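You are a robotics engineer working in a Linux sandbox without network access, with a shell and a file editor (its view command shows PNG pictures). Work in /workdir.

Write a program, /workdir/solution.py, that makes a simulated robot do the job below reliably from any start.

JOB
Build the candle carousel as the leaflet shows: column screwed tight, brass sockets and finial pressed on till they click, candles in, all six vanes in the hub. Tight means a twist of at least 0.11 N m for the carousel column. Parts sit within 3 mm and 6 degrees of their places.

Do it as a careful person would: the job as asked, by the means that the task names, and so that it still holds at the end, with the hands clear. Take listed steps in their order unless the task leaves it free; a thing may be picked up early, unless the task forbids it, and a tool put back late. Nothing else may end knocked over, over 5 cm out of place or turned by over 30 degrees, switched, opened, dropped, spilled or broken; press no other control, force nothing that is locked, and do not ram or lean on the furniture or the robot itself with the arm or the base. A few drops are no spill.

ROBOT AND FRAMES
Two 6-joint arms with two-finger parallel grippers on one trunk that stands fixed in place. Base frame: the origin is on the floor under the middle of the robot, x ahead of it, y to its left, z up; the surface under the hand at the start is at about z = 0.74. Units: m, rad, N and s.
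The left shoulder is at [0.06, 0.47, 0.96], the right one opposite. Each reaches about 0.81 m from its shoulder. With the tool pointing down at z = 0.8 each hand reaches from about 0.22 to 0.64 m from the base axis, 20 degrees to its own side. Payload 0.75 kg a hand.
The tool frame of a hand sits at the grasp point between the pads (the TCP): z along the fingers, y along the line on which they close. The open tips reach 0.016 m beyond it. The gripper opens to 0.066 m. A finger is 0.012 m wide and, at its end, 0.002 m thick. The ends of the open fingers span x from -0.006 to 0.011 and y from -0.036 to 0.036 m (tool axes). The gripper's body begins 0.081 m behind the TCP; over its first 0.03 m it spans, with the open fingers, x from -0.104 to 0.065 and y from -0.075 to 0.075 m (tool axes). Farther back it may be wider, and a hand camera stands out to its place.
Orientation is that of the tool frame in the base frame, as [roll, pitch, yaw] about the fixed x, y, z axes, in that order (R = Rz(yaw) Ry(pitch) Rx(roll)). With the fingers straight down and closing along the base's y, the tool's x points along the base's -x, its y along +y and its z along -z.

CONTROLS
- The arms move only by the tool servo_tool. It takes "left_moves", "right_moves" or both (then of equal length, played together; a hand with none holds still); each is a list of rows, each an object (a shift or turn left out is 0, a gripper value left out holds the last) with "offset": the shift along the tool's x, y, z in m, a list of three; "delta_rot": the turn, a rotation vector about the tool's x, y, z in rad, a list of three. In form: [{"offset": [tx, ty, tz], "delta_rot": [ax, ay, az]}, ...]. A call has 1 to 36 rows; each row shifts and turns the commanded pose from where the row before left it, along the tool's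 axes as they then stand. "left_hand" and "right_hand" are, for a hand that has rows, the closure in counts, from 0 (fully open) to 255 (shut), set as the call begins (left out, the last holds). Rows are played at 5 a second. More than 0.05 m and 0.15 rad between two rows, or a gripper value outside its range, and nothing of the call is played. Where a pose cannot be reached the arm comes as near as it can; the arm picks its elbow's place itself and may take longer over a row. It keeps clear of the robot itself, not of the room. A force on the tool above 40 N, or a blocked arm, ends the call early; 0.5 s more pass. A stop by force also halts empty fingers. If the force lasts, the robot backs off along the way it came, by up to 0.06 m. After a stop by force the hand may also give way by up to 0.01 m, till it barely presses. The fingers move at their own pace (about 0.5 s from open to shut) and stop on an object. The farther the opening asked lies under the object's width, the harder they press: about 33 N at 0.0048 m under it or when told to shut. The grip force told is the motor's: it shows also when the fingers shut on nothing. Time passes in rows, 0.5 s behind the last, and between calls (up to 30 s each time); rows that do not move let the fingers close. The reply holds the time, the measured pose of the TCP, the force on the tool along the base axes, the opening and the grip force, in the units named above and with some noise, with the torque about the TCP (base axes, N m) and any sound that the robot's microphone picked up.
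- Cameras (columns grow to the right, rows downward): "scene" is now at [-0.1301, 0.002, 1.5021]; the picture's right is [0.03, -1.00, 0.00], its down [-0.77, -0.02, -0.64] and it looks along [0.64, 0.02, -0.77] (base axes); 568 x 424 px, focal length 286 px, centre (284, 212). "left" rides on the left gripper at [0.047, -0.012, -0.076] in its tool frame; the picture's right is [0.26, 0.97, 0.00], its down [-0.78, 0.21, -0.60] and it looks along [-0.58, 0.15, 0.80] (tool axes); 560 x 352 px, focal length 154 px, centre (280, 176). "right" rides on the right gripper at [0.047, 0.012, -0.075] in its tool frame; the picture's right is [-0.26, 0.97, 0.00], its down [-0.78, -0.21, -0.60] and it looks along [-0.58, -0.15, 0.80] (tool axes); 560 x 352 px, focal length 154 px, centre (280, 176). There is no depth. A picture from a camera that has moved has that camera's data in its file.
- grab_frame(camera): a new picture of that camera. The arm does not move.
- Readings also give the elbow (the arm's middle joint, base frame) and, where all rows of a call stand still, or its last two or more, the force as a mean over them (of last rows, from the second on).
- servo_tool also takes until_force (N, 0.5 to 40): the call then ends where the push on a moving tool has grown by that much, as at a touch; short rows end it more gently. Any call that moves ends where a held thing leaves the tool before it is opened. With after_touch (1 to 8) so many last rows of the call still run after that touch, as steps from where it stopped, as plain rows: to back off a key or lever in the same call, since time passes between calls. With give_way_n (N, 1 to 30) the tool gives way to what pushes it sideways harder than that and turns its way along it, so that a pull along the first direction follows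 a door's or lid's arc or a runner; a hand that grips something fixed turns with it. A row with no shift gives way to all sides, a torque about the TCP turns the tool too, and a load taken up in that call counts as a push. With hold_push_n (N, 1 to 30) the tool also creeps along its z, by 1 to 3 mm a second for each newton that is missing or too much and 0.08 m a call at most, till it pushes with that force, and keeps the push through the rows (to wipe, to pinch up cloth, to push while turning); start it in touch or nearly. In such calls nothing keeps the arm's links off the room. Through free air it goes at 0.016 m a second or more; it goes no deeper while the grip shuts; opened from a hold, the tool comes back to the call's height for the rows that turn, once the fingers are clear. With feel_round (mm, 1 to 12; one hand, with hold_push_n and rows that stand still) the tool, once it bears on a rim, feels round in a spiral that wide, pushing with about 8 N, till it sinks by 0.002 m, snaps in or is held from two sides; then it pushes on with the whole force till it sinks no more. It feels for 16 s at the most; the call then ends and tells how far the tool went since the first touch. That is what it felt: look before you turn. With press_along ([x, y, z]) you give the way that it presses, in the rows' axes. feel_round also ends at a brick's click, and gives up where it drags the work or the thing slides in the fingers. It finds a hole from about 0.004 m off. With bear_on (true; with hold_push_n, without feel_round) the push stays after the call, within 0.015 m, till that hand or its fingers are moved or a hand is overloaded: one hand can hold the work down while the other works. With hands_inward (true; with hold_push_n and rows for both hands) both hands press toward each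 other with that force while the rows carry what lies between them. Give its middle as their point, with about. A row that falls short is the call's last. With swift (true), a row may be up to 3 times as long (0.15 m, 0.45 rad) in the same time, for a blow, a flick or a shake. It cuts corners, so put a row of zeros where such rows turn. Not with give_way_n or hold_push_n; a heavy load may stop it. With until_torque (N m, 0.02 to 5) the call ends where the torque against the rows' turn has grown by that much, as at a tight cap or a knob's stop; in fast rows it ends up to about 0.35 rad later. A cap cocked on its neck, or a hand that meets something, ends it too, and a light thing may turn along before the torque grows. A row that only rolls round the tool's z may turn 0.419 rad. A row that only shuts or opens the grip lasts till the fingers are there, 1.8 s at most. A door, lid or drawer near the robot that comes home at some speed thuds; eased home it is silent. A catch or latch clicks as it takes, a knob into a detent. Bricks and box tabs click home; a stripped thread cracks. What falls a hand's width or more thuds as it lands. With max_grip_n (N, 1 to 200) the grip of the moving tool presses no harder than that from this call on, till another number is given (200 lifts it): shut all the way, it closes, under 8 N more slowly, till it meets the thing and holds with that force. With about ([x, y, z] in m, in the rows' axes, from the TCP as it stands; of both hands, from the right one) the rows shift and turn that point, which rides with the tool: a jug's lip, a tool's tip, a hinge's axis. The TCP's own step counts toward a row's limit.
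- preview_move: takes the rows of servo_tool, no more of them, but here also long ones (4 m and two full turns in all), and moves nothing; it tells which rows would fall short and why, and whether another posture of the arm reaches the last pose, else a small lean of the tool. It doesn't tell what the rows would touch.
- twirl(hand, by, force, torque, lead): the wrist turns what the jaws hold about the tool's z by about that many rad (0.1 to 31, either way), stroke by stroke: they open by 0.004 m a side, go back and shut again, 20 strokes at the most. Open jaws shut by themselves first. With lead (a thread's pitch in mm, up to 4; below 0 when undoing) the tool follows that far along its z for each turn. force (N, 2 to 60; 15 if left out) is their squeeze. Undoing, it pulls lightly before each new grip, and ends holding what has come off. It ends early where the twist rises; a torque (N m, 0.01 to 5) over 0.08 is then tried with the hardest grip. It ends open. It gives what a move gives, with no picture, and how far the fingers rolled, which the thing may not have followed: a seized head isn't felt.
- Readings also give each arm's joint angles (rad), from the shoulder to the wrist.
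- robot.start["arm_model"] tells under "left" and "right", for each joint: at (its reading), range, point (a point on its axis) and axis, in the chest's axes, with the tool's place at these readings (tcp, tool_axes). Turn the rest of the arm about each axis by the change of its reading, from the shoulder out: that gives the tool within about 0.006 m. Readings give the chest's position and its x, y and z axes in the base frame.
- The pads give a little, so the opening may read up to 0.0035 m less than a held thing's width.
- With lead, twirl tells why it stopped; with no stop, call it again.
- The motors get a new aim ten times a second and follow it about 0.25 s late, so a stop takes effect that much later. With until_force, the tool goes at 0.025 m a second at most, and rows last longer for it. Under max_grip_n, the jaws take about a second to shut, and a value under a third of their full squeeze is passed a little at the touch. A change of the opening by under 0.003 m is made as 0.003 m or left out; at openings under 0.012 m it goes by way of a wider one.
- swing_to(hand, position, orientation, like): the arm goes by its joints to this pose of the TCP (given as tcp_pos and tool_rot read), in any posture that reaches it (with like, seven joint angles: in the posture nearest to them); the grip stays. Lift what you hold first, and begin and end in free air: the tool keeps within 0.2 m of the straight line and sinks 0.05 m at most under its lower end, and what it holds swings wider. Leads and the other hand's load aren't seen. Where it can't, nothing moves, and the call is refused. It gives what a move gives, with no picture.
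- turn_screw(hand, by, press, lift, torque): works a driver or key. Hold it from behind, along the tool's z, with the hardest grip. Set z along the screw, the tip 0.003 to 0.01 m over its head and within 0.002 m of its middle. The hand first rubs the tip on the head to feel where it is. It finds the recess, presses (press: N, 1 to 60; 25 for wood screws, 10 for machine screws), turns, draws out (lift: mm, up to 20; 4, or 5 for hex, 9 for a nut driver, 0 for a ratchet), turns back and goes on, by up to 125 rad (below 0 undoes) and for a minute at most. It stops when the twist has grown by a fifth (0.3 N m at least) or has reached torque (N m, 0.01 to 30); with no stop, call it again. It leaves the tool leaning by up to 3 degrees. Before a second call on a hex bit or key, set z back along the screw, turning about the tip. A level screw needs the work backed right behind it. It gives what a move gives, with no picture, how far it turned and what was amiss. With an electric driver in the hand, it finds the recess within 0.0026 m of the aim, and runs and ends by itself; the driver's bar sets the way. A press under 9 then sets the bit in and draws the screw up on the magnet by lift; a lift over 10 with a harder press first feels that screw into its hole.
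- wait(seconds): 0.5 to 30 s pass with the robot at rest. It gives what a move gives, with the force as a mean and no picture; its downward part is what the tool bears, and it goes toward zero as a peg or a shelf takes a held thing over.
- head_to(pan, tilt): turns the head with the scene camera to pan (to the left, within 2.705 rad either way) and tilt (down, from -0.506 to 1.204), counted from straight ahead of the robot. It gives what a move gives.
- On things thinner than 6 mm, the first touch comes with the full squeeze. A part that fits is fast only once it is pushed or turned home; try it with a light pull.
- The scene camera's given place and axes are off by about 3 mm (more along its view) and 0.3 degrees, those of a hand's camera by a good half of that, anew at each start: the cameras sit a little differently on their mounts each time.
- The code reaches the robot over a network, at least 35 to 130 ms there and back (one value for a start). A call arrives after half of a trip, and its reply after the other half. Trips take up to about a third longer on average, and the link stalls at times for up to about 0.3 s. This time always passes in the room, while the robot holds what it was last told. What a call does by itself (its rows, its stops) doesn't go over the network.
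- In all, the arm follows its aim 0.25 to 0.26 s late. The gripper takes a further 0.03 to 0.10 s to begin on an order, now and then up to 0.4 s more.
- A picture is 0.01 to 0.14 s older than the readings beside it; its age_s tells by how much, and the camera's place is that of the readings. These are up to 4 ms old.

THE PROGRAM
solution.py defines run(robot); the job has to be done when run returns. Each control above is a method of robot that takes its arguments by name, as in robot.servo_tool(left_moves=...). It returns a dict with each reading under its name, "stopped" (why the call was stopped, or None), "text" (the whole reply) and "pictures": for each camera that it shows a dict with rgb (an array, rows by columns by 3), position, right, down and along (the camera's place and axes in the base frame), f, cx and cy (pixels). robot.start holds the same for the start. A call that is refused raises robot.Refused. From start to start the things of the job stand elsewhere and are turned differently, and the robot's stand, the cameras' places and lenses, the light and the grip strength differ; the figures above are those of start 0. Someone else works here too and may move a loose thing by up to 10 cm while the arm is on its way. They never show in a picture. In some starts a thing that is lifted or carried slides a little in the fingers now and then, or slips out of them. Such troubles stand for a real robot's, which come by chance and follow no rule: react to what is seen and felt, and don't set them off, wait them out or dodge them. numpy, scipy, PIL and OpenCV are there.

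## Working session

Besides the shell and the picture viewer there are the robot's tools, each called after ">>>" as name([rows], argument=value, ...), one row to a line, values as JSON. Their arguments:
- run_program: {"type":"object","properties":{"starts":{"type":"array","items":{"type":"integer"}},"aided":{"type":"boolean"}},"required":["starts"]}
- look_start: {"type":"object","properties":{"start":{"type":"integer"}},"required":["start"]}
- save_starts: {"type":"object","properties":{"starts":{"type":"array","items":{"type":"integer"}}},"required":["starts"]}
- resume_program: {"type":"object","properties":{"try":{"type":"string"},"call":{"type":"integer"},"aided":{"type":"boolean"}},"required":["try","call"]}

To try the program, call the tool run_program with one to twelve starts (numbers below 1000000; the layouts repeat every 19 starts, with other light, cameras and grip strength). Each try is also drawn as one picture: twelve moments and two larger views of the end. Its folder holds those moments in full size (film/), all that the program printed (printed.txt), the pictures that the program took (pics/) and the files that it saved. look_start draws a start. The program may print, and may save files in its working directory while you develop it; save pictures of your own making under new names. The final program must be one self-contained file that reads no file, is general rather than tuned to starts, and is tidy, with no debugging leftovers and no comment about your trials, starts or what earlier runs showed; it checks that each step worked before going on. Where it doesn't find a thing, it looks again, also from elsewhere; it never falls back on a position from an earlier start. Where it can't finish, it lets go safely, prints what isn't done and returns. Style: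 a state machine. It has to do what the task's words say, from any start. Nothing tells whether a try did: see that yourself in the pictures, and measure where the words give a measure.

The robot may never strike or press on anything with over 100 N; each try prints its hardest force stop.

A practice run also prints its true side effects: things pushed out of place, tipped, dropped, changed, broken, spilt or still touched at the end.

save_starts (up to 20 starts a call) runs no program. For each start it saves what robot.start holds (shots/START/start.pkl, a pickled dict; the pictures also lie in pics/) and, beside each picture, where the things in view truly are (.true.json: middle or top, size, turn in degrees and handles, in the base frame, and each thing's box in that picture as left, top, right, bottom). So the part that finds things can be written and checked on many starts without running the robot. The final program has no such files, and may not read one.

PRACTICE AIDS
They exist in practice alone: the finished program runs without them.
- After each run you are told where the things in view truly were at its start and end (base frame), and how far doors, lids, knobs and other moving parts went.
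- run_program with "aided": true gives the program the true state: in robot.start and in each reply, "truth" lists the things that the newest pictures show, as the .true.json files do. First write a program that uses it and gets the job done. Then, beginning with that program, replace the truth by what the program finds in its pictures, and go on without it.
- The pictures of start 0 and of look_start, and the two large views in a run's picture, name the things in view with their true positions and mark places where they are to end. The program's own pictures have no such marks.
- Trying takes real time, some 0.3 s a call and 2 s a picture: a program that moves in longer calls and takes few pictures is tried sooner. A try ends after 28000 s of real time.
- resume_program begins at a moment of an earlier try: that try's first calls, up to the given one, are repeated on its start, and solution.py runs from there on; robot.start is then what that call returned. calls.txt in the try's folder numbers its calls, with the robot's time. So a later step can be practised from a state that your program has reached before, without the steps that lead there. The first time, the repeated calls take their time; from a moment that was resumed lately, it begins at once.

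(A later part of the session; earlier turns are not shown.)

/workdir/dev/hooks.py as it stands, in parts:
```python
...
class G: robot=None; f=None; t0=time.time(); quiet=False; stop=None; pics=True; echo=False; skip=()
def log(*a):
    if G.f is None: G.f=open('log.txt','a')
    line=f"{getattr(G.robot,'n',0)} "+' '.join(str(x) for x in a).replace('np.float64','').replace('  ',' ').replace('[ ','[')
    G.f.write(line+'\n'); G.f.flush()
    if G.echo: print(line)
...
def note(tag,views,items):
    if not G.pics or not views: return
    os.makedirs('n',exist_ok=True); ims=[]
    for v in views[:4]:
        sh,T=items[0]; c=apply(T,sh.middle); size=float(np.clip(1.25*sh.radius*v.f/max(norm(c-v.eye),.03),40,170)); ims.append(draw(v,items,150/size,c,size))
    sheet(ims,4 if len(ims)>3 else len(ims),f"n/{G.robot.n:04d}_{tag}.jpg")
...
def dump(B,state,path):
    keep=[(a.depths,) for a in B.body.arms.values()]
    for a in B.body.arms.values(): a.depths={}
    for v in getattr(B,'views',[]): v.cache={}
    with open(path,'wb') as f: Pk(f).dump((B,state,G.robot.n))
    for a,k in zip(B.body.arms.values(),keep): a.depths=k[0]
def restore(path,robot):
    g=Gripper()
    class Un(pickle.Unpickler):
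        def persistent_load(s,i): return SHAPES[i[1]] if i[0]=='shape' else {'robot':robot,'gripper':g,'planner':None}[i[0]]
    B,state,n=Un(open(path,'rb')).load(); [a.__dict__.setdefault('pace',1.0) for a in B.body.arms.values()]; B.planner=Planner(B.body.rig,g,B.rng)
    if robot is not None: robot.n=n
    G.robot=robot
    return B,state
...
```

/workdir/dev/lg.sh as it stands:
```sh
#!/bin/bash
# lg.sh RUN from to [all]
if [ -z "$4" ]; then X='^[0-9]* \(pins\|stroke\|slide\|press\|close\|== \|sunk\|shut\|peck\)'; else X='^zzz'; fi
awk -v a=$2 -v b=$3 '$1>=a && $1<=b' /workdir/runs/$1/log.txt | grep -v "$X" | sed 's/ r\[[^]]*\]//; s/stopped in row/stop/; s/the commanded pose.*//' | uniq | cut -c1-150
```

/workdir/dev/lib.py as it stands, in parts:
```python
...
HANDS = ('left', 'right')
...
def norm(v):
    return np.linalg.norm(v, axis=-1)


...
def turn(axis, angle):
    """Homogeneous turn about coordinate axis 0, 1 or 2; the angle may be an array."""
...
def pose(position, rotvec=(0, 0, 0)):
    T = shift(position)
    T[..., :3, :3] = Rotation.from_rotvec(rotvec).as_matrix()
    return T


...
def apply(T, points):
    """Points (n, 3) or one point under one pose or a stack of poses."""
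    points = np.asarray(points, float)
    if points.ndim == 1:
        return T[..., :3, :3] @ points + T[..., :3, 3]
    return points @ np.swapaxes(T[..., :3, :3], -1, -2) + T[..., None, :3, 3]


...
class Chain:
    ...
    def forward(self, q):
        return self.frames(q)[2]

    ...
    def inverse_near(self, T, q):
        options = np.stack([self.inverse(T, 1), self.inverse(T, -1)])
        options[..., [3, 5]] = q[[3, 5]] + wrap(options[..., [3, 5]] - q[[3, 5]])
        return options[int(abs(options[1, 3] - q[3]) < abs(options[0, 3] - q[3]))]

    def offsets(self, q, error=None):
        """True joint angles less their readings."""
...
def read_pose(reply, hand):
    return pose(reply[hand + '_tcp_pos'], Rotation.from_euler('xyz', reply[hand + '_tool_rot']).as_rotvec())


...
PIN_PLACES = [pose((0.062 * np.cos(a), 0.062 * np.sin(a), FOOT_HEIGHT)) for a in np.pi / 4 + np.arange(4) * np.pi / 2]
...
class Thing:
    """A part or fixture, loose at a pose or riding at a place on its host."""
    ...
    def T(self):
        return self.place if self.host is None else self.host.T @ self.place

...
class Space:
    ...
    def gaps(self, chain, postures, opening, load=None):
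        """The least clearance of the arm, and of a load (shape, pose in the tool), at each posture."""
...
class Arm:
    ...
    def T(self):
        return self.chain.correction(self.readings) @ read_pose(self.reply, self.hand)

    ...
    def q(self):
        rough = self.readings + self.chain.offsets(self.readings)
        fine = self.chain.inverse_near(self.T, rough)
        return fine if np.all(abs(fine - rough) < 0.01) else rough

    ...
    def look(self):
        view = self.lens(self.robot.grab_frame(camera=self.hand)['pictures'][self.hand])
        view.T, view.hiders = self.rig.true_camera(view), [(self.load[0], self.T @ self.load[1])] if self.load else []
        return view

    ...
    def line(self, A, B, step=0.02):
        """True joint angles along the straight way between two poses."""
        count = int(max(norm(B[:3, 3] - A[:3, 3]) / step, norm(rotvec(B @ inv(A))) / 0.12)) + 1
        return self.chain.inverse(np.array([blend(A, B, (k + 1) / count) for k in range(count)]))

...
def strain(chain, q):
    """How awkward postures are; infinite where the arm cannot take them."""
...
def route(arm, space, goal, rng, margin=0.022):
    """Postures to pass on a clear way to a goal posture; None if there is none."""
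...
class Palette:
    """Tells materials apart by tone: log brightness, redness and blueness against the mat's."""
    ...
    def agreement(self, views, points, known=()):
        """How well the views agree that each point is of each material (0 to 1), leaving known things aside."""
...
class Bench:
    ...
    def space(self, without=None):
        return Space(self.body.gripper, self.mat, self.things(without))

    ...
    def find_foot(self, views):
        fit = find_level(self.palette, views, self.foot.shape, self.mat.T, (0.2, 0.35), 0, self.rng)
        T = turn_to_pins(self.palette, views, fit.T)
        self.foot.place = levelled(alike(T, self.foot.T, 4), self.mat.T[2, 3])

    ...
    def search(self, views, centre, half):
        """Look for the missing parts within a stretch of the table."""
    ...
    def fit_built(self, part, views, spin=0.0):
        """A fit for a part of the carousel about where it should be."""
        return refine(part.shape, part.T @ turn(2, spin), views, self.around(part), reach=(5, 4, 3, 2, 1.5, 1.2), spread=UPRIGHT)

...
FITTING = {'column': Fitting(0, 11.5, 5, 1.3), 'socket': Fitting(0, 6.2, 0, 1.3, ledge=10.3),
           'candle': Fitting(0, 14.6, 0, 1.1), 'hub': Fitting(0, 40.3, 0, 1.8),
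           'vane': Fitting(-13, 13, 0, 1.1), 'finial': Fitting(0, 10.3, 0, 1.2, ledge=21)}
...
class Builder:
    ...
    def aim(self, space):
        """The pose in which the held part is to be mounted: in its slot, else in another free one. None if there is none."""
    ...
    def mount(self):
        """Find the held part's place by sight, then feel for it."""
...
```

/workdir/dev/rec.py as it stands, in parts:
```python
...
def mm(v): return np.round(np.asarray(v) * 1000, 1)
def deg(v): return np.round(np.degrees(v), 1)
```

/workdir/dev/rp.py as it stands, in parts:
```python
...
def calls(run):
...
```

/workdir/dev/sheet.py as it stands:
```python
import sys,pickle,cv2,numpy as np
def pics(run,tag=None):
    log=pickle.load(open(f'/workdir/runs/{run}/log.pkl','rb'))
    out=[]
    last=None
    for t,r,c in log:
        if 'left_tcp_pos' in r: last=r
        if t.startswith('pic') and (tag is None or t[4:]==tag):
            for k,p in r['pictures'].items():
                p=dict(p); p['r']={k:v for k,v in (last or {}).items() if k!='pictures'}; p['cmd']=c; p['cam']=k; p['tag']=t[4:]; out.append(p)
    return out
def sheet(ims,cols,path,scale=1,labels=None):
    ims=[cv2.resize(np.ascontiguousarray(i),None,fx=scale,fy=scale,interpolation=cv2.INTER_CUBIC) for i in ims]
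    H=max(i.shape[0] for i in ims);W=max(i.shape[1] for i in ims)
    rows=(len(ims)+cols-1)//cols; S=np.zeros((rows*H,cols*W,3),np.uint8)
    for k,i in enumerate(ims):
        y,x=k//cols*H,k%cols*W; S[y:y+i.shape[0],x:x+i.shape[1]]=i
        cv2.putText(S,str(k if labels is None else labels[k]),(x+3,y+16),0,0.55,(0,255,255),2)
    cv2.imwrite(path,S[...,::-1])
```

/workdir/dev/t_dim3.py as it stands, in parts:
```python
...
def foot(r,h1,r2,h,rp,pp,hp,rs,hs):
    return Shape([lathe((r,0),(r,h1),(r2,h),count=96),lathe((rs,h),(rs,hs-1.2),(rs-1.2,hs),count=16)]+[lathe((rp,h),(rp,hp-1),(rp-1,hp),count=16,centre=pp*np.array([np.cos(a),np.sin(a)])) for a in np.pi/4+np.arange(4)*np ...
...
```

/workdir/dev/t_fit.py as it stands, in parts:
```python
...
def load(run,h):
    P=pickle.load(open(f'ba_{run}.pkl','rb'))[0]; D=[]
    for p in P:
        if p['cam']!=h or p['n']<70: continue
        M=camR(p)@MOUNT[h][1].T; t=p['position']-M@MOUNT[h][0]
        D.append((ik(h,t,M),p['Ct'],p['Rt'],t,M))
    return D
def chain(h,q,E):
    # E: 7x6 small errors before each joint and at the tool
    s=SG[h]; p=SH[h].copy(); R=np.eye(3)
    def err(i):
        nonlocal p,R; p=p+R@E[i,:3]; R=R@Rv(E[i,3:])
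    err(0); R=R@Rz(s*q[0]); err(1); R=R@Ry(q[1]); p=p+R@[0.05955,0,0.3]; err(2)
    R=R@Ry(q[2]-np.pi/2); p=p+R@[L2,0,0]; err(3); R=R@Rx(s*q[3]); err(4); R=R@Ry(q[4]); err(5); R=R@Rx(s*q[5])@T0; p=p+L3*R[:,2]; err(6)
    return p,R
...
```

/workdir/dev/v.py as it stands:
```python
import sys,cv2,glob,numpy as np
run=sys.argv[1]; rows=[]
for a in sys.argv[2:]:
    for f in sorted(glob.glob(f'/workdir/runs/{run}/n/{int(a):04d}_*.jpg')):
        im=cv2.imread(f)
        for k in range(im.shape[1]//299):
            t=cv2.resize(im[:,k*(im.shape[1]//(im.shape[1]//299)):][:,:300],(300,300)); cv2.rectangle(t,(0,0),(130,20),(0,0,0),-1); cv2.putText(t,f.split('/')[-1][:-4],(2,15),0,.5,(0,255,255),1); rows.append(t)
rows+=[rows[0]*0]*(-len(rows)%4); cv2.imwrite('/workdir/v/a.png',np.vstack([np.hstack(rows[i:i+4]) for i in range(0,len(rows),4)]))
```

```bash
cd /workdir/dev; cat > st.py <<'E'
"""st.py RUNS: per-run digest"""
import sys,re,glob
for pat in sys.argv[1:]:
  for d in sorted(glob.glob(f'/workdir/runs/{pat}*')):
    out=[]; n=0; kind=''; l='0'
    for l in open(d+'/log.txt'):
        w=l.split()
        if len(w)<2: continue
        if w[1]=='peck': n+=1
        if w[1]=='check':
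            t=re.search(r'tilt (\d+)/',l); out.append(f"{w[2][:2]}{n}"+('' if float(w[3])>.3 else '?')+('t'+t.group(1) if t and int(t.group(1))>(5 if w[2]=='vane' else 2) else '')); n=0
        if w[1]=='down': out.append('.')
        if w[1]=='reseat': out.append('RESEAT')
        if w[1]=='TROUBLE': out.append(f"[{w[0]} {' '.join(w[2:])[:70].replace('stopped in row','stop').replace('the ','')}]")
        if w[1]=='==' and w[2] in('seek','inspect','finish','screw'): out.append(f'{w[2]}@{w[0]}')
    print(d.split('/')[-1],l.split()[0],' '.join(out).replace('. ','.'))
E
python3 st.py 036; ./lg.sh 036_start28 636 760 all | grep "peck\|held\|built" | head -24
```

```text
036_start20 1410 ...co1 screw@246 so1? so1 so1 .so1 ca1 ca1 ca1 ca1 hu4 .va4 .va3 .[1032 there is no clear way] [1036 there is no clear way] va1 ..va6 .va2 .va1 .
036_start23 1104 ..co3 screw@178 .hu3 va1 va1 va1 va1? seek@562 seek@586 seek@608 ..[729 there is no clear way] ..[909 stop 3 (left hand): force on tool passed its limit a] [1071 stop 26 (left hand): force on tool passed its limit ] .seek@1104
036_start25 1369 ...co2 screw@184 so1 so1t3 so1 so1 ca1 ca2 ca1 ca1 hu4 va3 [856 there is no clear way] ..va1? seek@952 seek@974 seek@997 .[1112 hand has met something] ..........
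036_start26 1318 .....co1 screw@242 hu1 va2 .va1 .va3 ..va1? seek@729 seek@739 seek@750 ..va1 .....seek@1180 seek@1230 seek@1281 [1318 stop 4 (left hand): held thing left tool; comman]
036_start28 1234 ..co4 screw@182 hu2 .va1 .va1 .va1 ..va12 ..va11 .va1 .fi1 RESEAT fi0 inspect@1222 finish@1234
036_start30 867 .[112 hand has met something] [123 hand has met something] ..[369 stop 4 (right hand): held thing left tool; comma] seek@373 ....
036_start31 1306 .....co3 screw@262 hu1 .va1 .va1 .va1 .va1 ...va3 ..................
036_start33 883 ....co1 screw@217 .so1 so1 so1 so1 ca1 ca1 ca1 .seek@777 [849 stop 3 (right hand): force on tool passed its limit ] [857 stop 3 (right hand): force on tool passed its limit ] [865 stop 2 (right hand): force on tool passed its limit ] [873 stop 3 (right hand): force on tool passed its limit ] [879 socket has left fingers] seek@883
648 peck [0. 0.] [2.6 2.4 14.9] tool [1. -3.4 -0.1]
665 peck [0. 0.] [6.3 2.8 14.8] tool [4. -5.6 -0.5]
682 peck [0. 0.] [3.9 2.1 14.2] tool [2.3 -3.8 -0.3]
695 peck [0. 0.] [1.8 -0. 14.3] tool [1.6 -0.9 -0.2]
704 peck [-0.2 0. ] [3.2 1.6 14.6] tool [1.9 -3. -0.2]
712 held 0.32 46 d[0.4 -0.  0. ] w 9.0 TRUE d[-0.8 2.8 -3.3] tilt 8/3 yaw 150/150
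712 built hub 0.51 267 d[0.4 -0.2 0.3] TRUE d[-2.1 3.7 0.7] tilt 2/0 yaw -5/54
718 held 0.42 46 d[0.4 -0. -0.2] w 9.0 TRUE d[-2.8 3.7 -3.9] tilt 8/4 yaw 115/114
718 built hub 0.57 209 d[0. -0.1 0.1] TRUE d[-2.1 3.8 0.8] tilt 2/0 yaw -5/53
737 peck [0. 0.] [4.4 2.2 14.4] tool [-0.3 -4.9 0. ]
742 peck [0. 0.] [4.3 3.3 11.4] tool [-1.3 -5.2 0.2]
749 peck [0. 0.] [3.1 0.4 11.8] tool [0.9 -3. -0.1]
755 peck [0. 0.] [0.4 0.2 12.1] tool [-0.1 -0.4 0. ]
```

```bash
cd /workdir/dev; cat > pk.py <<'E'
"""pk.py RUN a b: lead point vs slot per call (state from the checkpoint after)"""
from hooks import *
import glob
run=sys.argv[1]; a,b=map(int,sys.argv[2:4]); i=0
ck=sorted(glob.glob(f'/workdir/runs/{run}/s/*mount.pkl')); 
c=[c for c in ck if int(os.path.basename(c)[:4])<=a][-1] if len(sys.argv)<5 else [c for c in ck if int(os.path.basename(c)[:4])>=b][0]
B,_=restore(c,None); arm=B.arm; F=FITTING[B.slot.kind]; q0=None; aim=None; h=arm.hand
with open(f'/workdir/runs/{run}/calls.pkl','rb') as f:
    while i<=b:
        n,k,r=pickle.load(f)
        if isinstance(r,dict) and 'left_tcp_pos' in r:
            if i==0: aim=read_pose(r,h)
            elif n=='swing_to' and k['hand']==h: aim=pose(k['position'],Rotation.from_euler('xyz',k['orientation']).as_rotvec())
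            elif h+'_moves' in k:
                for row in k[h+'_moves']: aim=aim@pose(row['offset'],row.get('delta_rot',[0,0,0]))
                if r['stopped']: aim=read_pose(r,h)
            if i>=a:
                arm.note(r); q=arm.q; qa=arm.chain.inverse_near(aim,arm.readings); qa=qa+arm.chain.offsets(qa)
                print(i,mm(apply(arm.T@arm.load[1],F.lead)-apply(B.slot.T,F.lead)),'dq',mm(q-q0).round().astype(int) if q0 is not None else q.round(2),'lag',mm(qa-q).round().astype(int),np.round(arm.force).astype(int)); q0=q
        i+=1
print(mm(arm.play))
E
python3 pk.py 036_start28 630 667 x | sed 's/  */ /g'
```

```text
631 [ 9. -76.3 34. ] dq [ 0.46 0.34 1.37 0.11 1.52 -2.18] lag [ -1 -32 -9 -3 1 1] [6 3 1]
633 [ 3.6 0.4 31.6] dq [ 153 118 -178 -2 30 168] lag [ 2 -1 -18 0 3 6] [-6 -5 -2]
634 [ 0.2 -1.1 15.1] dq [ 1 9 40 1 -30 0] lag [ 1 -6 7 -1 -6 -5] [1 1 3]
635 [ 3.1 0.4 19.2] dq [ 0 0 -14 -3 2 0] lag [ 3 -19 -5 2 -5 5] [-4 -3 -1]
636 [-0.1 0.4 13.4] dq [ 0 18 -9 9 18 7] lag [ -2 -3 -10 0 4 0] [-6 -4 -2]
637 [ 2.2 0.1 18.6] dq [ -2 -3 -12 -3 7 -2] lag [ -5 -47 -6 1 -3 -1] [ 0 0 -2]
638 [ 1. -0.5 16.4] dq [ 1 -13 28 -1 -25 -4] lag [ 3 -49 12 -1 -9 -7] [7 5 1]
639 [ 2.3 1.5 15.6] dq [ 2 13 -19 0 11 6] lag [ 3 -8 3 -2 -9 4] [-7 -5 1]
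640 [ 2.4 0.2 19. ] dq [ -1 2 -14 -4 20 -6] lag [ -1 -25 -3 2 2 -3] [-4 -2 -2]
641 [ 0.8 -0.1 15.4] dq [ -2 -15 37 7 -34 -3] lag [ 0 -49 9 1 -6 2] [7 5 1]
642 [ 1.1 -0. 15.5] dq [ 1 0 -1 -1 -2 8] lag [ 3 -24 -16 -1 3 4] [-1 -1 -1]
643 [ 0.8 -0.6 16.7] dq [ 1 -1 -3 -3 6 0] lag [ 3 -23 -14 2 5 -8] [-3 -3 -3]
644 [ 2.3 0.6 15.6] dq [ 1 9 -10 -2 2 3] lag [ 4 -6 -6 0 -2 1] [-7 -5 1]
645 [ 2. 0.5 19.2] dq [ 1 1 -13 -1 17 -2] lag [ 4 -26 -3 -1 -2 -1] [-4 -3 -3]
646 [-0.4 -0.1 16.3] dq [ 2 -19 40 0 -34 -4] lag [ 3 -42 1 -1 0 -5] [6 5 1]
647 [ 2.1 1.9 15.3] dq [ 1 14 -20 -1 8 0] lag [ -2 -12 2 -1 -8 -1] [-6 -4 -1]
648 [ 2.6 2.4 14.9] dq [ 0 2 -1 2 -2 1] lag [ 0 4 -17 -3 2 -3] [-9 -4 2]
649 [ 5.6 3.2 18.4] dq [ -5 0 -12 5 2 -4] lag [ -4 -48 -6 3 -1 -5] [ 0 -1 -4]
650 [ 0.7 0.9 15.8] dq [ 3 -8 22 -2 -1 -3] lag [ 2 -46 7 0 2 1] [7 4 0]
651 [ 3. -0.7 18.8] dq [-4 -1 -9 -2 5 6] lag [ -2 -23 -9 0 1 0] [-4 -3 -2]
652 [ 2.7 0.6 15.8] dq [ 4 11 -8 -2 6 0] lag [ 4 -7 -10 0 4 -2] [-5 -3 -1]
653 [ 2.1 0.3 17.6] dq [-2 -1 -5 4 8 0] lag [ 1 -24 -13 2 5 -2] [-4 -2 -2]
654 [ 2.4 0.3 17.7] dq [ 0 2 -4 -1 4 0] lag [ 5 -3 -13 -1 7 4] [-4 -3 0]
655 [-0.5 -0.8 15.7] dq [ 2 -15 31 -1 -21 -5] lag [ 4 -45 5 -1 -7 3] [7 5 2]
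656 [ 2.5 1.8 17.9] dq [ 2 1 -9 -2 -7 1] lag [ 3 -25 -9 1 -2 4] [-2 -2 -2]
657 [ 1.9 0.5 16.6] dq [ 0 12 -16 -3 21 7] lag [ -1 -11 -3 1 -4 1] [-6 -4 -2]
658 [ 1.9 0.6 16.8] dq [-2 1 -2 5 1 0] lag [ -4 -5 -17 4 8 -1] [-4 -2 -1]
659 [ 1.1 1.9 16.9] dq [ 4 2 -4 -1 4 1] lag [ 1 -7 -14 0 7 -3] [-6 -4 -2]
660 [ 0.5 -1.6 15.1] dq [ -5 -18 35 -1 -27 -7] lag [ -1 -43 0 -1 0 -2] [6 5 1]
661 [ 3.5 2. 17.7] dq [ 0 0 -8 6 -9 -2] lag [ 0 -26 -10 4 4 0] [-2 -2 -2]
662 [ 1.7 1.5 17. ] dq [ 1 6 -8 0 16 3] lag [ 3 -8 -12 -2 6 1] [-6 -4 -2]
663 [ 2.4 0.1 16.7] dq [-3 3 -4 0 4 0] lag [ -1 -8 -15 -1 9 -1] [-6 -4 -2]
664 [ 3.8 1.1 15.1] dq [ 0 9 -9 -1 2 0] lag [-1 -6 -9 -1 -2 -2] [-6 -4 -1]
665 [ 6.3 2.8 14.8] dq [ -1 10 -16 1 4 -2] lag [ 0 -5 -3 -2 -3 0] [-7 -4 1]
666 [ 6.6 0.2 16.9] dq [ -4 -9 8 -1 -1 -12] lag [ 3 -41 -1 0 -6 4] [6 5 2]
667 [-0.1 -2.1 15.9] dq [ 5 -14 27 -3 -1 6] lag [ 6 -40 -2 0 1 7] [7 4 1]
[[ -2.4 -40.6 -41.3 -5.7 -1.1 -1.9]
 [ 2.8 -3.6 -1.5 4. 9.4 2.5]]
```

```bash
cd /workdir/dev; cat > t_lag.py <<'E'
from hooks import *
import glob
out={}
for run in sys.argv[1:]:
    ck=sorted(glob.glob(f'/workdir/runs/{run}/s/*.pkl')); B,_=restore(ck[0],None)
    f=open(f'/workdir/runs/{run}/calls.pkl','rb'); i=-1; aim={}; q0={}; qa0={}
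    while True:
        try: n,k,r=pickle.load(f)
        except Exception: break
        i+=1
        if not isinstance(r,dict) or 'left_tcp_pos' not in r: continue
        if i==0: aim={h:read_pose(r,h) for h in HANDS}; continue
        h=k.get('hand') or ('left' if 'left_moves' in k else 'right'); arm=B.body.arms[h]
        if n=='swing_to': aim[h]=pose(k['position'],Rotation.from_euler('xyz',k['orientation']).as_rotvec())
        else:
            for row in k[h+'_moves']: aim[h]=aim[h]@pose(row['offset'],row.get('delta_rot',[0,0,0]))
            if r['stopped']: aim[h]=read_pose(r,h)
        arm.note(r); q=arm.q; qa=arm.chain.inverse_near(aim[h],arm.readings); qa=qa+arm.chain.offsets(qa)
        if h in q0 and n!='swing_to': out.setdefault((run,h),[]).append(np.r_[i,sum('delta_rot' in x for x in k[h+'_moves']),len(k[h+'_moves']),q,q-q0[h],qa-q,qa-qa0[h],arm.force,r[h+'_grip_force']])
        q0[h]=q; qa0[h]=qa
pickle.dump({k:np.array(v) for k,v in out.items()},open('data/lag.pkl','wb'))
E
python3 t_lag.py 036_start{20,23,25,26,28,30,31,33}; cat > t_x.py <<'E'
import pickle,numpy as np
D=pickle.load(open('data/lag.pkl','rb'))
for key,A in D.items():
    if len(A)<150: continue
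    s=''
    for j in range(6):
        dq,lag=A[:,9+j],A[:,15+j]*1e3
        for sg in (-1,1):
            m=(sg*dq>.004)&(A[:,1]==1)
            s+=f"{np.median(lag[m]):4.0f}±{np.subtract(*np.percentile(lag[m],[75,25]))/1.35:<2.0f}"
        s+='|'
    print(key[0][-2:],key[1][0],s)
E
python3 t_x.py
```

```text
20 l   -3±3    3±1 | -28±0   -5±2 | -12±4    5±5 |  -3±5   -1±5 |  -3±6    5±3 |   2±5   -0±4 |
20 r   -2±1    1±3 | -39±4   -3±3 |  -7±7   -1±6 |   2±6    0±4 |  -1±6    2±5 |  -2±5   -3±5 |
23 l   -1±2    2±2 | -43±8   -3±6 |  -2±6   -7±8 |   0±4   -2±4 |   0±5   -1±6 |  -1±3   -0±5 |
25 r   -2±3    2±3 | -45±6   -3±3 | -11±5   -3±5 |   3±4    2±4 |  -1±5    3±5 |  -3±5   -3±4 |
26 l   -3±0    2±2 | -35±7   -4±3 | -15±4    3±5 |  -1±6    2±4 |  -3±3    3±2 |   1±5   -0±5 |
26 r   -3±2    3±1 | -43±2   -4±3 | -12±10   0±6 |  -3±6    0±6 |  -1±4   -1±5 |   1±3   -1±4 |
28 l   -1±0   -0±0 | -43±0   -6±3 | -17±3    7±6 |  -3±8    2±5 |  -4±5   -0±4 |   1±2    3±6 |
28 r   -1±2    3±2 | -41±3   -5±4 | -10±6   -4±9 |  -2±7    2±6 |   0±5    2±5 |  -1±5    2±4 |
30 r   -1±2    1±2 | -42±12   1±7 |  -7±4   -2±10|   2±8    2±9 |  -2±6   -0±7 |  -0±5   -1±8 |
31 l   -3±1    3±1 | -53±12  -5±3 | -10±4   -1±8 |   2±4   -1±8 |  -4±5   -1±3 |   1±5   -3±5 |
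31 r   -2±1    2±1 | -43±5   -6±2 | -11±6   -4±7 |  -3±6    0±3 |  -1±5    3±4 |  -1±3   -0±3 |
33 r   -1±1   -0±1 | -45±5   -5±3 |  -5±6   -2±8 |   0±1    1±0 |  -3±6   -2±6 |  -2±4    1±1 |
```

```bash
cd /workdir/dev; cat plot.py | head -30; cat > t_x.py <<'E'
import pickle,numpy as np,cv2
D=pickle.load(open('data/lag.pkl','rb'))
rows=[]
for key in [('036_start28','right'),('036_start20','right'),('036_start25','right')]:
    A=D[key]; A=A[(A[:,1]==1)]; ims=[]
    for j in range(6):
        im=np.full((260,260,3),255,np.uint8); dq,lag=A[:,9+j]*1e3,A[:,15+j]*1e3; u=dq+lag; s=[10,2.5,3,5,4,5][j]; c=[0,-22,0,0,0,0][j]
        cv2.line(im,(0,130),(260,130),(200,)*3); cv2.line(im,(130,0),(130,260),(200,)*3); cv2.line(im,(0,260),(260,0),(220,)*3)
        for a,b,d in zip(u,dq,A[:,10]*1e3): cv2.circle(im,(int(130+s*(a-c)),int(130-s*b)),1,(0,0,255) if d>3 else (255,0,0) if d<-3 else (0,150,0),-1)
        ims.append(im)
    rows.append(np.hstack(ims))
cv2.imwrite('/workdir/v/a.png',np.vstack(rows))
E
python3 t_x.py
```

```text
import cv2,numpy as np
def plot(series,path,W=1500,H=190):
    """series: list of (title,[arrays])"""
    out=[]
    for title,ys in series:
        im=np.full((H,W,3),255,np.uint8); al=np.concatenate([np.asarray(y,float) for y in ys]); lo,hi=np.nanmin(al),np.nanmax(al); pad=(hi-lo)*.06+1e-9; lo-=pad; hi+=pad
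        st=10**np.floor(np.log10((hi-lo)/2)); st*=5 if (hi-lo)/st>14 else (2 if (hi-lo)/st>8 else 1)
        for g in np.arange(np.ceil(lo/st)*st,hi,st):
            v=int(H-(g-lo)/(hi-lo)*H); cv2.line(im,(0,v),(W,v),(225,225,225)); cv2.putText(im,f'{g:.4g}',(0,v),0,.4,(0,0,0))
        for y,col in zip(ys,[(200,0,0),(0,0,220),(0,150,0),(150,0,150),(0,150,200),(80,80,80)]):
            p=np.c_[40+np.arange(len(y))/max(1,len(y)-1)*(W-50),H-(np.asarray(y,float)-lo)/(hi-lo)*H]; p=p[np.isfinite(p).all(1)].astype(np.int32)
            cv2.polylines(im,[p],False,col,1,cv2.LINE_AA)
            for q in p: cv2.circle(im,tuple(int(a) for a in q),2,col,-1)
        cv2.putText(im,title,(60,14),0,.5,(0,0,0)); cv2.line(im,(0,H-1),(W,H-1),(0,0,0)); out.append(im)
    cv2.imwrite(path,np.vstack(out))
```

View /workdir/v/a.png

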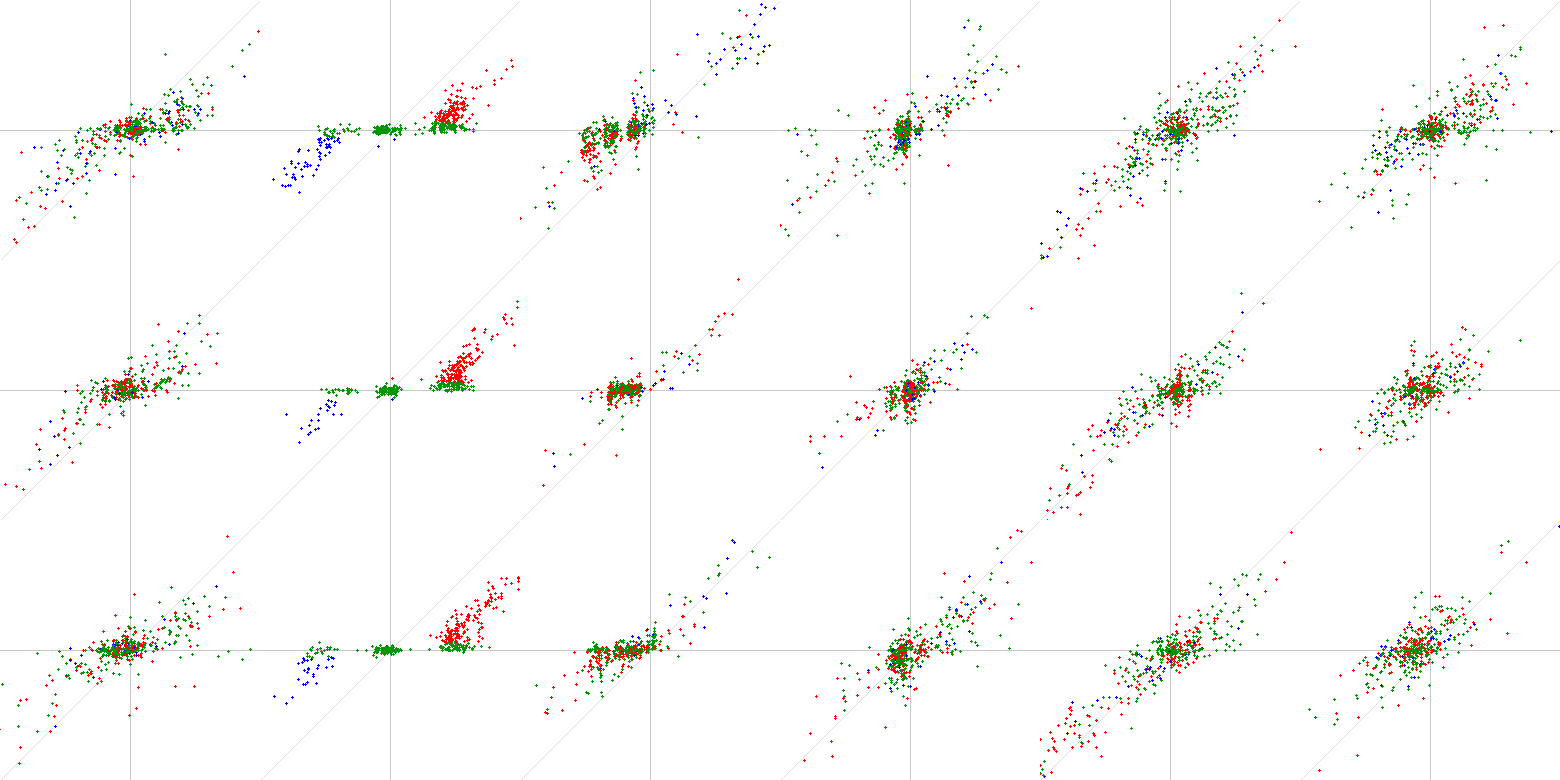

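```bash
cd /workdir/dev; cat > t_x.py <<'E'
import pickle,numpy as np
np.set_printoptions(suppress=True,precision=2,linewidth=170)
D=pickle.load(open('data/lag.pkl','rb'))
band=np.array([[-2.5,-42,-11,-3,-3,-3],[2.5,-4,5,3,4,3]])
for j in range(6):
    X=[];Y=[];R=[]
    for key,A in D.items():
        dq,lag,st=A[:,9:15]*1e3,A[:,15:21]*1e3,A[:,21:27]*1e3; u=dq+lag; e=u-np.clip(u,*band); res=dq-e
        ok=(A[:,1]==1)&(abs(dq).max(1)<50)&(abs(res).max(1)<20)
        for i in range(3,len(A)):
            if ok[i-2:i+1].all(): X.append(np.r_[1,e[i,j],np.clip(u,*band)[i,j],st[i],res[i-1,j],res[i-2,j]]); Y.append(dq[i,j]); R.append(res[i])
    X,Y,R=map(np.array,(X,Y,R)); w=np.linalg.lstsq(X,Y,rcond=None)[0]
    print(j,len(Y),R[:,j].std().round(2),(Y-X@w).std().round(2),w)
print(np.corrcoef(R.T))
for nm,f in(('still',lambda A:(A[:,1]==0)),):
    Z=np.vstack([A[f(A),9:15] for A in D.values()])*1e3; print(nm,len(Z),np.percentile(abs(Z),68,axis=0))
E
python3 t_x.py
```

```text
0 2030 1.44 1.12 [ 0.04  0.53  0.18  0.06  0.01  0.   -0.02  0.   -0.01  0.16  0.12]
1 2030 4.95 2.94 [ 1.15  0.4   0.05 -0.02  0.02 -0.07 -0.04 -0.    0.02  0.15  0.1 ]
2 2030 3.84 3.45 [ 1.75  0.81  0.22  0.01  0.02  0.09 -0.    0.01 -0.02  0.19  0.14]
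3 2030 3.77 2.92 [-0.05  0.32  0.24  0.01 -0.01 -0.01  0.31 -0.01 -0.03 -0.07  0.18]
4 2030 3.77 3.43 [-0.34  0.84  0.24  0.   -0.03 -0.08  0.01 -0.02  0.01  0.2   0.14]
5 2030 3.43 3.2 [ 0.33  0.74  0.18 -0.    0.01  0.03 -0.01  0.03  0.07  0.11  0.12]
[[ 1.    0.06  0.05 -0.05 -0.03  0.25]
 [ 0.06  1.   -0.17  0.27  0.12 -0.03]
 [ 0.05 -0.17  1.   -0.07 -0.62  0.17]
 [-0.05  0.27 -0.07  1.   -0.05 -0.45]
 [-0.03  0.12 -0.62 -0.05  1.   -0.1 ]
 [ 0.25 -0.03  0.17 -0.45 -0.1   1.  ]]
still 698 [0.4  0.43 0.79 1.45 1.4  1.6 ]
```

```bash
cd /workdir/dev; sed -i 's/arm.force,r\[h+._grip_force.\]\])/arm.force,r[h+"_grip_force"],aim[h][:3,3],Rotation.from_matrix(aim[h][:3,:3]).as_euler("xyz"),arm.chain.inverse_near(aim[h],arm.readings),arm.rates(np.zeros(3)).ravel(),r["t"]])/' t_lag.py; python3 t_lag.py 036_start{20,23,25,26,28,30,31,33}; cat > t_x.py <<'E'
import pickle,numpy as np
np.set_printoptions(suppress=True,precision=2,linewidth=170)
D=pickle.load(open('data/lag.pkl','rb'))
band=np.array([[-2.5,-42,-11,-3,-3,-3],[2.5,-4,5,3,4,3]])
A=np.vstack(list(D.values())); dq,lag=A[:,9:15]*1e3,A[:,15:21]*1e3; u=dq+lag; e=u-np.clip(u,*band); res=dq-.8*e-.2*np.clip(u,*band)*[1,0,1,1,1,1]
ok=(A[:,1]==1)&(abs(dq).max(1)<50)&(abs(res).max(1)<20); A=A[ok]; res=res[ok]; res-=res.mean(0)
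J=A[:,43:79].reshape(-1,6,6); cart=np.einsum('nij,nj->ni',J,res); print(len(A),cart.std(0))
def per(x,y,steps):
    p=np.array([abs(np.mean(y*np.exp(2j*np.pi*x/s)))/y.std() for s in steps]); k=p.argmax(); return round(steps[k],6),round(p[k],3)
for k in range(3): print('pos',per(A[:,31+k],cart[:,k],np.r_[1/np.arange(200,5000,1.)]),'eul',per(A[:,34+k],cart[:,3+k],1/np.arange(30,1100,.2)))
for k in range(6): print('joint',per(A[:,37+k],res[:,k],1/np.arange(30,1400,.1)),'time',per(A[:,79],res[:,k],1/np.arange(.01,5,.0004)))
E
python3 t_x.py | sed 's/np.float64//g'
```

```text
3026 [0.94 0.82 2.71 3.71 5.28 2.57]
pos ((0.000235), (0.054)) eul ((0.001095), (0.052))
pos ((0.004464), (0.065)) eul ((0.03012), (0.084))
pos ((0.000229), (0.052)) eul ((0.001569), (0.061))
joint ((0.025126), (0.087)) time ((1.215362), (0.077))
joint ((0.001045), (0.048)) time ((1.180359), (0.102))
joint ((0.000729), (0.052)) time ((0.249925), (0.055))
joint ((0.001004), (0.059)) time ((1.177579), (0.095))
joint ((0.000727), (0.053)) time ((0.393887), (0.062))
joint ((0.000815), (0.06)) time ((0.593261), (0.059))
```

```bash
cd /workdir/dev; cat > t_x.py <<'E'
from hooks import *
import lib
class Done(Exception): pass
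for path,state in (('036_start25/s/0856_recover.pkl','set_down'),('036_start20/s/1032_recover.pkl','mount'),('036_start23/s/0729_recover.pkl','approach')):
    B,_=restore('/workdir/runs/'+path,None); G.pics=False; G.f=open('/dev/null','w')
    def travel(arm,posture,space,**k):
        ok=[route(arm,space,posture,B.rng) is not None for _ in range(6)]
        print(path,arm.hand,'start',arm.goal.round(2),'goal',posture.round(2),'gaps',mm(list(space.gaps(arm.chain,np.array([arm.goal,posture]),arm.opening,arm.load))),sum(ok),strain(arm.chain,posture).round(1),mm(arm.chain.forward(posture)[:3,3]-B.bench.foot.middle),mm(arm.chain.forward(arm.goal)[:3,3]-B.bench.foot.middle))
        arm.goal=posture
    B.body.travel=travel
    for a in B.body.arms.values():
        a.look=lambda:None
    try: getattr(B,state)()
    except Exception as e: pass
E
python3 t_x.py | sed 's/  */ /g'
```

```text
036_start25/s/0856_recover.pkl left start [ 0.75 0.94 0.91 -0.08 1.21 0.78] goal [ 1.02 0.59 1.7 -0.19 0.38 1.95] gaps [16.7 20.6] 6 0.6 [-32.9 121.3 37.7] [110.4 181.6 45. ]
036_start20/s/1032_recover.pkl right start [ 1.11 0.77 1.38 -0.72 0.78 -0.4 ] goal [0.58 0.46 1.22 0.05 1.48 1.15] gaps [25.2 19.1] 3 0.0 [ 90.6 -4. 205.8] [ 24.6 192. 39.5]
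036_start20/s/1032_recover.pkl right start [0.58 0.46 1.22 0.05 1.48 1.15] goal [0.53 0.16 1.67 0.05 1.34 1.1 ] gaps [19.1 30. ] 6 0.0 [ 26.5 -68.1 206.3] [ 90.6 -4. 205.8]
036_start20/s/1032_recover.pkl right start [0.53 0.16 1.67 0.05 1.34 1.1 ] goal [0.65 0.08 1.76 0.05 1.32 1.22] gaps [30. 24.9] 6 0.0 [-19.5 -43.4 210. ] [ 26.5 -68.1 206.3]
036_start23/s/0729_recover.pkl left start [-0.79 -0.39 1.96 0.01 1.44 -0.1 ] goal [ 1.08 0.91 1.14 -0.47 0.82 -2.22] gaps [30. 16.] 6 0.1 [ -67.9 -228.4 16.4] [-219.8 459.4 294.6]
036_start23/s/0729_recover.pkl left start [ 1.08 0.91 1.14 -0.47 0.82 -2.22] goal [ 1.17 1.02 0.91 -0.45 0.96 -2.2 ] gaps [16. 19.] 6 0.1 [ -98.9 -274. 17.7] [ -67.9 -228.4 16.4]
036_start23/s/0729_recover.pkl left start [ 1.17 1.02 0.91 -0.45 0.96 -2.2 ] goal [ 1.01 1.13 0.57 -0.35 1.1 -2.46] gaps [19. 28.8] 6 0.6 [ -7. -256.4 49.4] [ -98.9 -274. 17.7]
```

```bash
cd /workdir/dev; cat > ds.py <<'E'
"""datasets of recorded views"""
from hooks import *
import glob
G.pics=False; G.f=open('/dev/null','w')
class Stub:
    def __init__(s,r): s.r=r
    def grab_frame(s,camera): return s.r
def events(run,tag,count):
    """yields (n,B,views,truth,line) for log lines starting with tag"""
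    L={}
    for l in open(f'/workdir/runs/{run}/log.txt'):
        if l.split(' ',1)[-1].startswith(tag): L.setdefault(int(l.split()[0]),l.strip())
    ck=sorted(glob.glob(f'/workdir/runs/{run}/s/*.pkl')); ns=[int(os.path.basename(c)[:4]) for c in ck]
    f=open(f'/workdir/runs/{run}/calls.pkl','rb'); i=-1; pics=[]; last=None
    while L and i<max(L):
        try: n,k,r=pickle.load(f)
        except Exception: break
        i+=1
        if not isinstance(r,dict): continue
        if 'left_tcp_pos' in r: last=r
        if n=='grab_frame': pics=pics[-13:]+[(k['camera'],r,last)]
        if i in L:
            js=[j for j in range(len(ns)) if ns[j]<i or (tag=='held' and ns[j]==i and 'mount' in ck[j])]
            B,st=restore(ck[js[-1]],None); views=[]; B.state=st
            for cam,r,rep in pics[-count:]:
                p=r['pictures'][cam]
                if p['rgb'].ndim<3: p['rgb']=cv2.imdecode(p['rgb'],cv2.IMREAD_COLOR)
                arm=B.body.arms[cam]; arm.note(rep); arm.robot=Stub(r)
                if rep[cam+'_grip_force']<3: arm.load=None
                views.append(arm.look()); arm.robot=None
            tr={}
            for _,r,rep in pics[-count:]:
                for t in (r.get('truth') or rep['truth']): tr[(t['name'],tuple(np.round(np.array(t['centre'])/.004)))]=t
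            yield i,B,views,list(tr.values()),L[i]
E
cat > t_x.py <<'E'
from ds import *
def colour(pal,views,shape,poses):
    p,names,w=shape.probes; X=apply(poses,p); a=pal.agreement(views,X.reshape(-1,3)).reshape(X.shape[:-1]+(6,))
    return a[...,np.arange(len(w)),[Palette.NAMES.index(n) for n in names]]@w
for s in (20,23,25,26,28,33):
  for k,(n,B,views,tr,line) in enumerate(events(f'036_start{s}','audit foot',6)):
    if k>2: break
    be=B.bench; be.parts=be.parts if len(be.parts)==18 else be.parts[:2]+[Thing('socket',T,be.foot) for T in PIN_PLACES]+be.parts[2:]
    be.find_foot(views); out=f'{s} {n}'
    for hk,rk in(('foot','socket'),('hub','vane')):
        host=[p for p in be.parts if p.kind==hk][0]; t=[t for t in tr if hk in t['name']]; o=host.shape.order
        if not t or (hk=='hub' and t[0]['centre'][2]<.9): continue
        riders=[p for p in be.parts if p.kind==rk]; a=np.arange(30)/30*2*np.pi/o
        sc=sum(colour(be.palette,views,p.shape,host.T@turn(2,a)@p.place) for p in riders)
        y=deg(np.arctan2(host.T[1,0],host.T[0,0])); 
        out+=f' | {hk} err {(y+deg(a[sc.argmax()])-t[-1]["yaw"]+180/o)%(360/o)-180/o:.0f} ({sc.max():.2f},{sc.min():.2f})'
        host.place=host.place@turn(2,np.radians(t[-1]['yaw']-y))
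    print(out); out='     '
    for p in be.parts[1:]:
        there=any(p.kind in t['name'].split()[-1] and norm(np.array(t['centre'])-p.middle)<.014 for t in tr)
        be.built=[q for q in be.parts if any(q.kind in t['name'].split()[-1] and norm(np.array(t['centre'])-q.middle)<.014 for t in tr)]
        f=be.fit_built(p,views); out+=f" {p.kind[:2].upper() if there else p.kind[:2]}{f.score*100:.0f}/{colour(be.palette,views,p.shape,f.T[None])[0]*100:.0f}"
    print(out)
E
time python3 t_x.py
```

```text
20 160 | foot err 4 (0.07,-0.02)
      co10/-0 so15/0 so13/0 so13/0 so10/0 ca10/0 ca6/0 ca13/0 ca13/-0 hu7/1 va9/1 va4/-0 va8/-4 va8/0 va8/-0 va10/2 fi5/-0
20 179 | foot err -7 (0.07,-0.04)
      co8/0 so13/0 so10/0 so12/0 so10/0 ca9/0 ca7/0 ca15/0 ca12/0 hu7/-2 va10/-3 va8/-1 va9/-0 va8/-1 va7/0 va6/-1 fi7/1
20 197 | foot err 4 (0.07,-0.03)
      co10/0 so13/0 so10/0 so13/0 so11/0 ca14/-0 ca12/-0 ca11/-0 ca9/0 hu8/0 va8/2 va7/-2 va11/-0 va9/-0 va5/0 va10/3 fi12/-0
23 297 | foot err -7 (0.05,-0.01)
      CO56/31 so11/0 so14/1 so15/1 so10/0 hu9/-1 va10/-1 va6/1 va5/0 va10/7 va8/2 va10/1 fi9/-0
23 562 | foot err 8 (0.01,-0.01) | hub err 1 (1.15,-0.13)
      CO61/8 so12/-0 so18/0 so14/-0 so14/0 HU59/18 VA56/24 VA60/32 va9/0 va11/-0 VA63/52 VA60/34 fi19/-0
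23 814 | foot err 7 (0.02,-0.01) | hub err -1 (1.41,-0.16)
      CO67/10 so12/0 so14/0 so15/0 so13/0 HU59/18 VA70/44 VA68/45 va12/1 va8/-1 VA53/29 VA48/37 fi21/0
25 309 | foot err 8 (0.07,-0.03)
      CO58/52 so13/0 so14/0 so14/0 so12/0 ca11/-0 ca9/0 ca8/0 ca8/0 hu9/-1 va10/1 va8/-5 va6/-1 va12/1 va10/-0 va10/-0 fi8/-0
25 952 | foot err 8 (0.18,-0.11) | hub err 1 (0.30,-0.07)
      CO61/9 SO59/-1 SO53/-2 SO65/-4 so72/-2 CA76/42 CA70/11 CA74/64 CA61/53 HU57/31 VA60/36 va11/-0 va12/0 va9/-0 va11/1 va12/-1 fi23/-0
26 367 | foot err 7 (0.05,-0.02)
      CO56/45 so15/0 so10/0 so11/0 so12/0 hu8/0 va9/0 va11/-8 va16/0 va11/2 va6/-2 va9/0 fi6/-0
26 729 | foot err 7 (0.03,-0.01) | hub err 1 (1.52,-0.24)
      CO61/7 so19/0 so20/0 so18/0 so18/0 HU52/6 va13/0 va13/-0 VA47/63 VA62/52 VA59/30 VA45/31 fi16/-0
26 834 | foot err 7 (0.01,-0.01) | hub err 2 (0.76,-0.12)
      CO49/22 so17/0 so14/0 so11/0 so12/-0 HU47/20 va9/-0 va11/1 VA57/23 VA54/34 VA44/12 VA46/23 fi20/-1
28 306 | foot err 6 (0.05,-0.03)
      CO50/47 so12/0 so9/0 so9/0 so10/0 hu7/-1 va8/-1 va5/-2 va7/-7 va5/-0 va7/-1 va7/-0 fi7/0
28 1234 | foot err 40 (0.00,-0.01) | hub err -0 (2.69,-0.35)
      CO27/6 so16/0 so15/-1 so14/0 so12/-0 HU49/-7 VA57/63 VA55/53 VA54/40 VA52/47 VA55/37 VA60/49 fi51/55
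33 363 | foot err 8 (0.06,-0.03)
      CO55/44 so13/1 so13/0 so11/0 so11/0 ca10/0 ca11/0 ca8/0 ca7/0 hu9/1 va9/3 va5/-0 va7/1 va9/0 va11/0 va10/3 fi12/-3
33 729 | foot err -7 (0.25,-0.14)
      CO49/42 SO61/5 SO72/1 so70/-10 SO64/2 CA63/42 ca17/-1 CA57/73 CA70/63 hu8/2 va6/0 va9/3 va7/-0 va11/-0 va9/-1 va9/0 fi10/1
33 748 | foot err 7 (0.30,-0.17)
      CO54/46 SO70/-6 SO71/9 so67/3 SO62/-5 CA70/55 ca15/-0 CA64/65 CA55/66 hu8/-0 va0/0 va7/-2 va10/4 va7/-1 va7/-1 va9/-5 fi10/-0
real	0m43.809s
user	0m42.143s
sys	0m1.891s
```

```bash
cd /workdir/dev; ./lg.sh 036_start20 95 250 | grep "built\|audit\|down\|check"; grep -B12 -m1 "check socket" ../runs/036_start20/log.txt | grep -v == | cut -c1-140; python3 v.py 036_start20 148 160
```

```text
99 built foot 0.6 174 d[-0.3 -1. -0.2] TRUE d[-1.3 8.6 1.6] tilt 0/0 yaw -90/-0
114 down [-1.5 -1.6 -0.1]
148 built foot 0.0 0 d[0. 0. 0.] TRUE d[0.5 7. 1.4] tilt 0/0 yaw -47/42
160 built foot 0.65 361 d[0.1 -0.  0.9] TRUE d[0.3 5.8 0.5] tilt 0/0 yaw -47/42
160 audit foot 0.65 361 d[0. 0. 0.1] TRUE d[0.3 5.8 0.5] tilt 0/0 yaw -47/42
167 built foot 0.0 0 d[0. 0. 0.] TRUE d[0.3 5.8 1.4] tilt 0/0 yaw -47/42
179 built foot 0.62 383 d[-0.2 0.2 0.9] TRUE d[0.5 6.2 0.5] tilt 0/0 yaw -47/42
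179 audit foot 0.62 383 d[-0.  0.  0.1] TRUE d[0.5 6.2 0.5] tilt 0/0 yaw -47/42
185 built foot 0.0 0 d[0. 0. 0.] TRUE d[0.5 6.2 1.4] tilt 0/0 yaw -47/42
197 built foot 0.57 410 d[0.1 0.2 0.6] TRUE d[0.6 6.3 0.8] tilt 0/0 yaw -47/42
197 audit foot 0.57 410 d[0. 0. 0.1] TRUE d[0.6 6.3 0.8] tilt 0/0 yaw -47/42
203 down [-0.5 -2. -0.3]
228 built foot 0.71 116 d[-0.1 0.4 -0.1] TRUE d[0.8 5.9 1.5] tilt 0/0 yaw -47/42
246 check column 0.59 211 d[-0.3 -1.6 0. ] TRUE d[0.7 4.9 7.2] tilt 0/0
401 held 0.57 80 d[0.1 -0. -0.1] r[-0. -0.2 -0. ] w 18.5 TRUE d[-0.8 7.5 2.3] tilt 1/0
401 built foot 0.71 155 d[-0.8 -1. -0.3] r[0.1 0. 0.2] TRUE d[1.2 6.7 1.7] tilt 0/0 yaw 178/88
401 pins [0.86 0.  0.98 0.  0.95 0.  0.69 0. ] -1.0
410 peck [0. 0.] [0.1 0.9 5.4] tool [-0.2 0.9 -0. ]
412 press 5 [0.4 0.2 10.3] [-0.32 -0.5  4.1 ] 19.1 0.7 
413 press 10 [-0.3 0.1 7.2] [1.49 1.1 6.95] 18.9 1.0 
414 press 15 [-0.6 0.1 4.1] [2.12 1.93 11.31] 18.9 1.1 
415 press 20 [-0.6 0.  2.3] [1.11 1.06 17.78] 18.9 1.1 
416   [416 servo_tool t=704.6] heard: snap
416 press 24 [-0.2 0.3 -0.3] [3.42 2.56 19.17] 18.9 1.0 snap
417 press 28 [0.1 0.2 -0.5] [0.53 1.33 29.73] 18.9 1.0 snap
```

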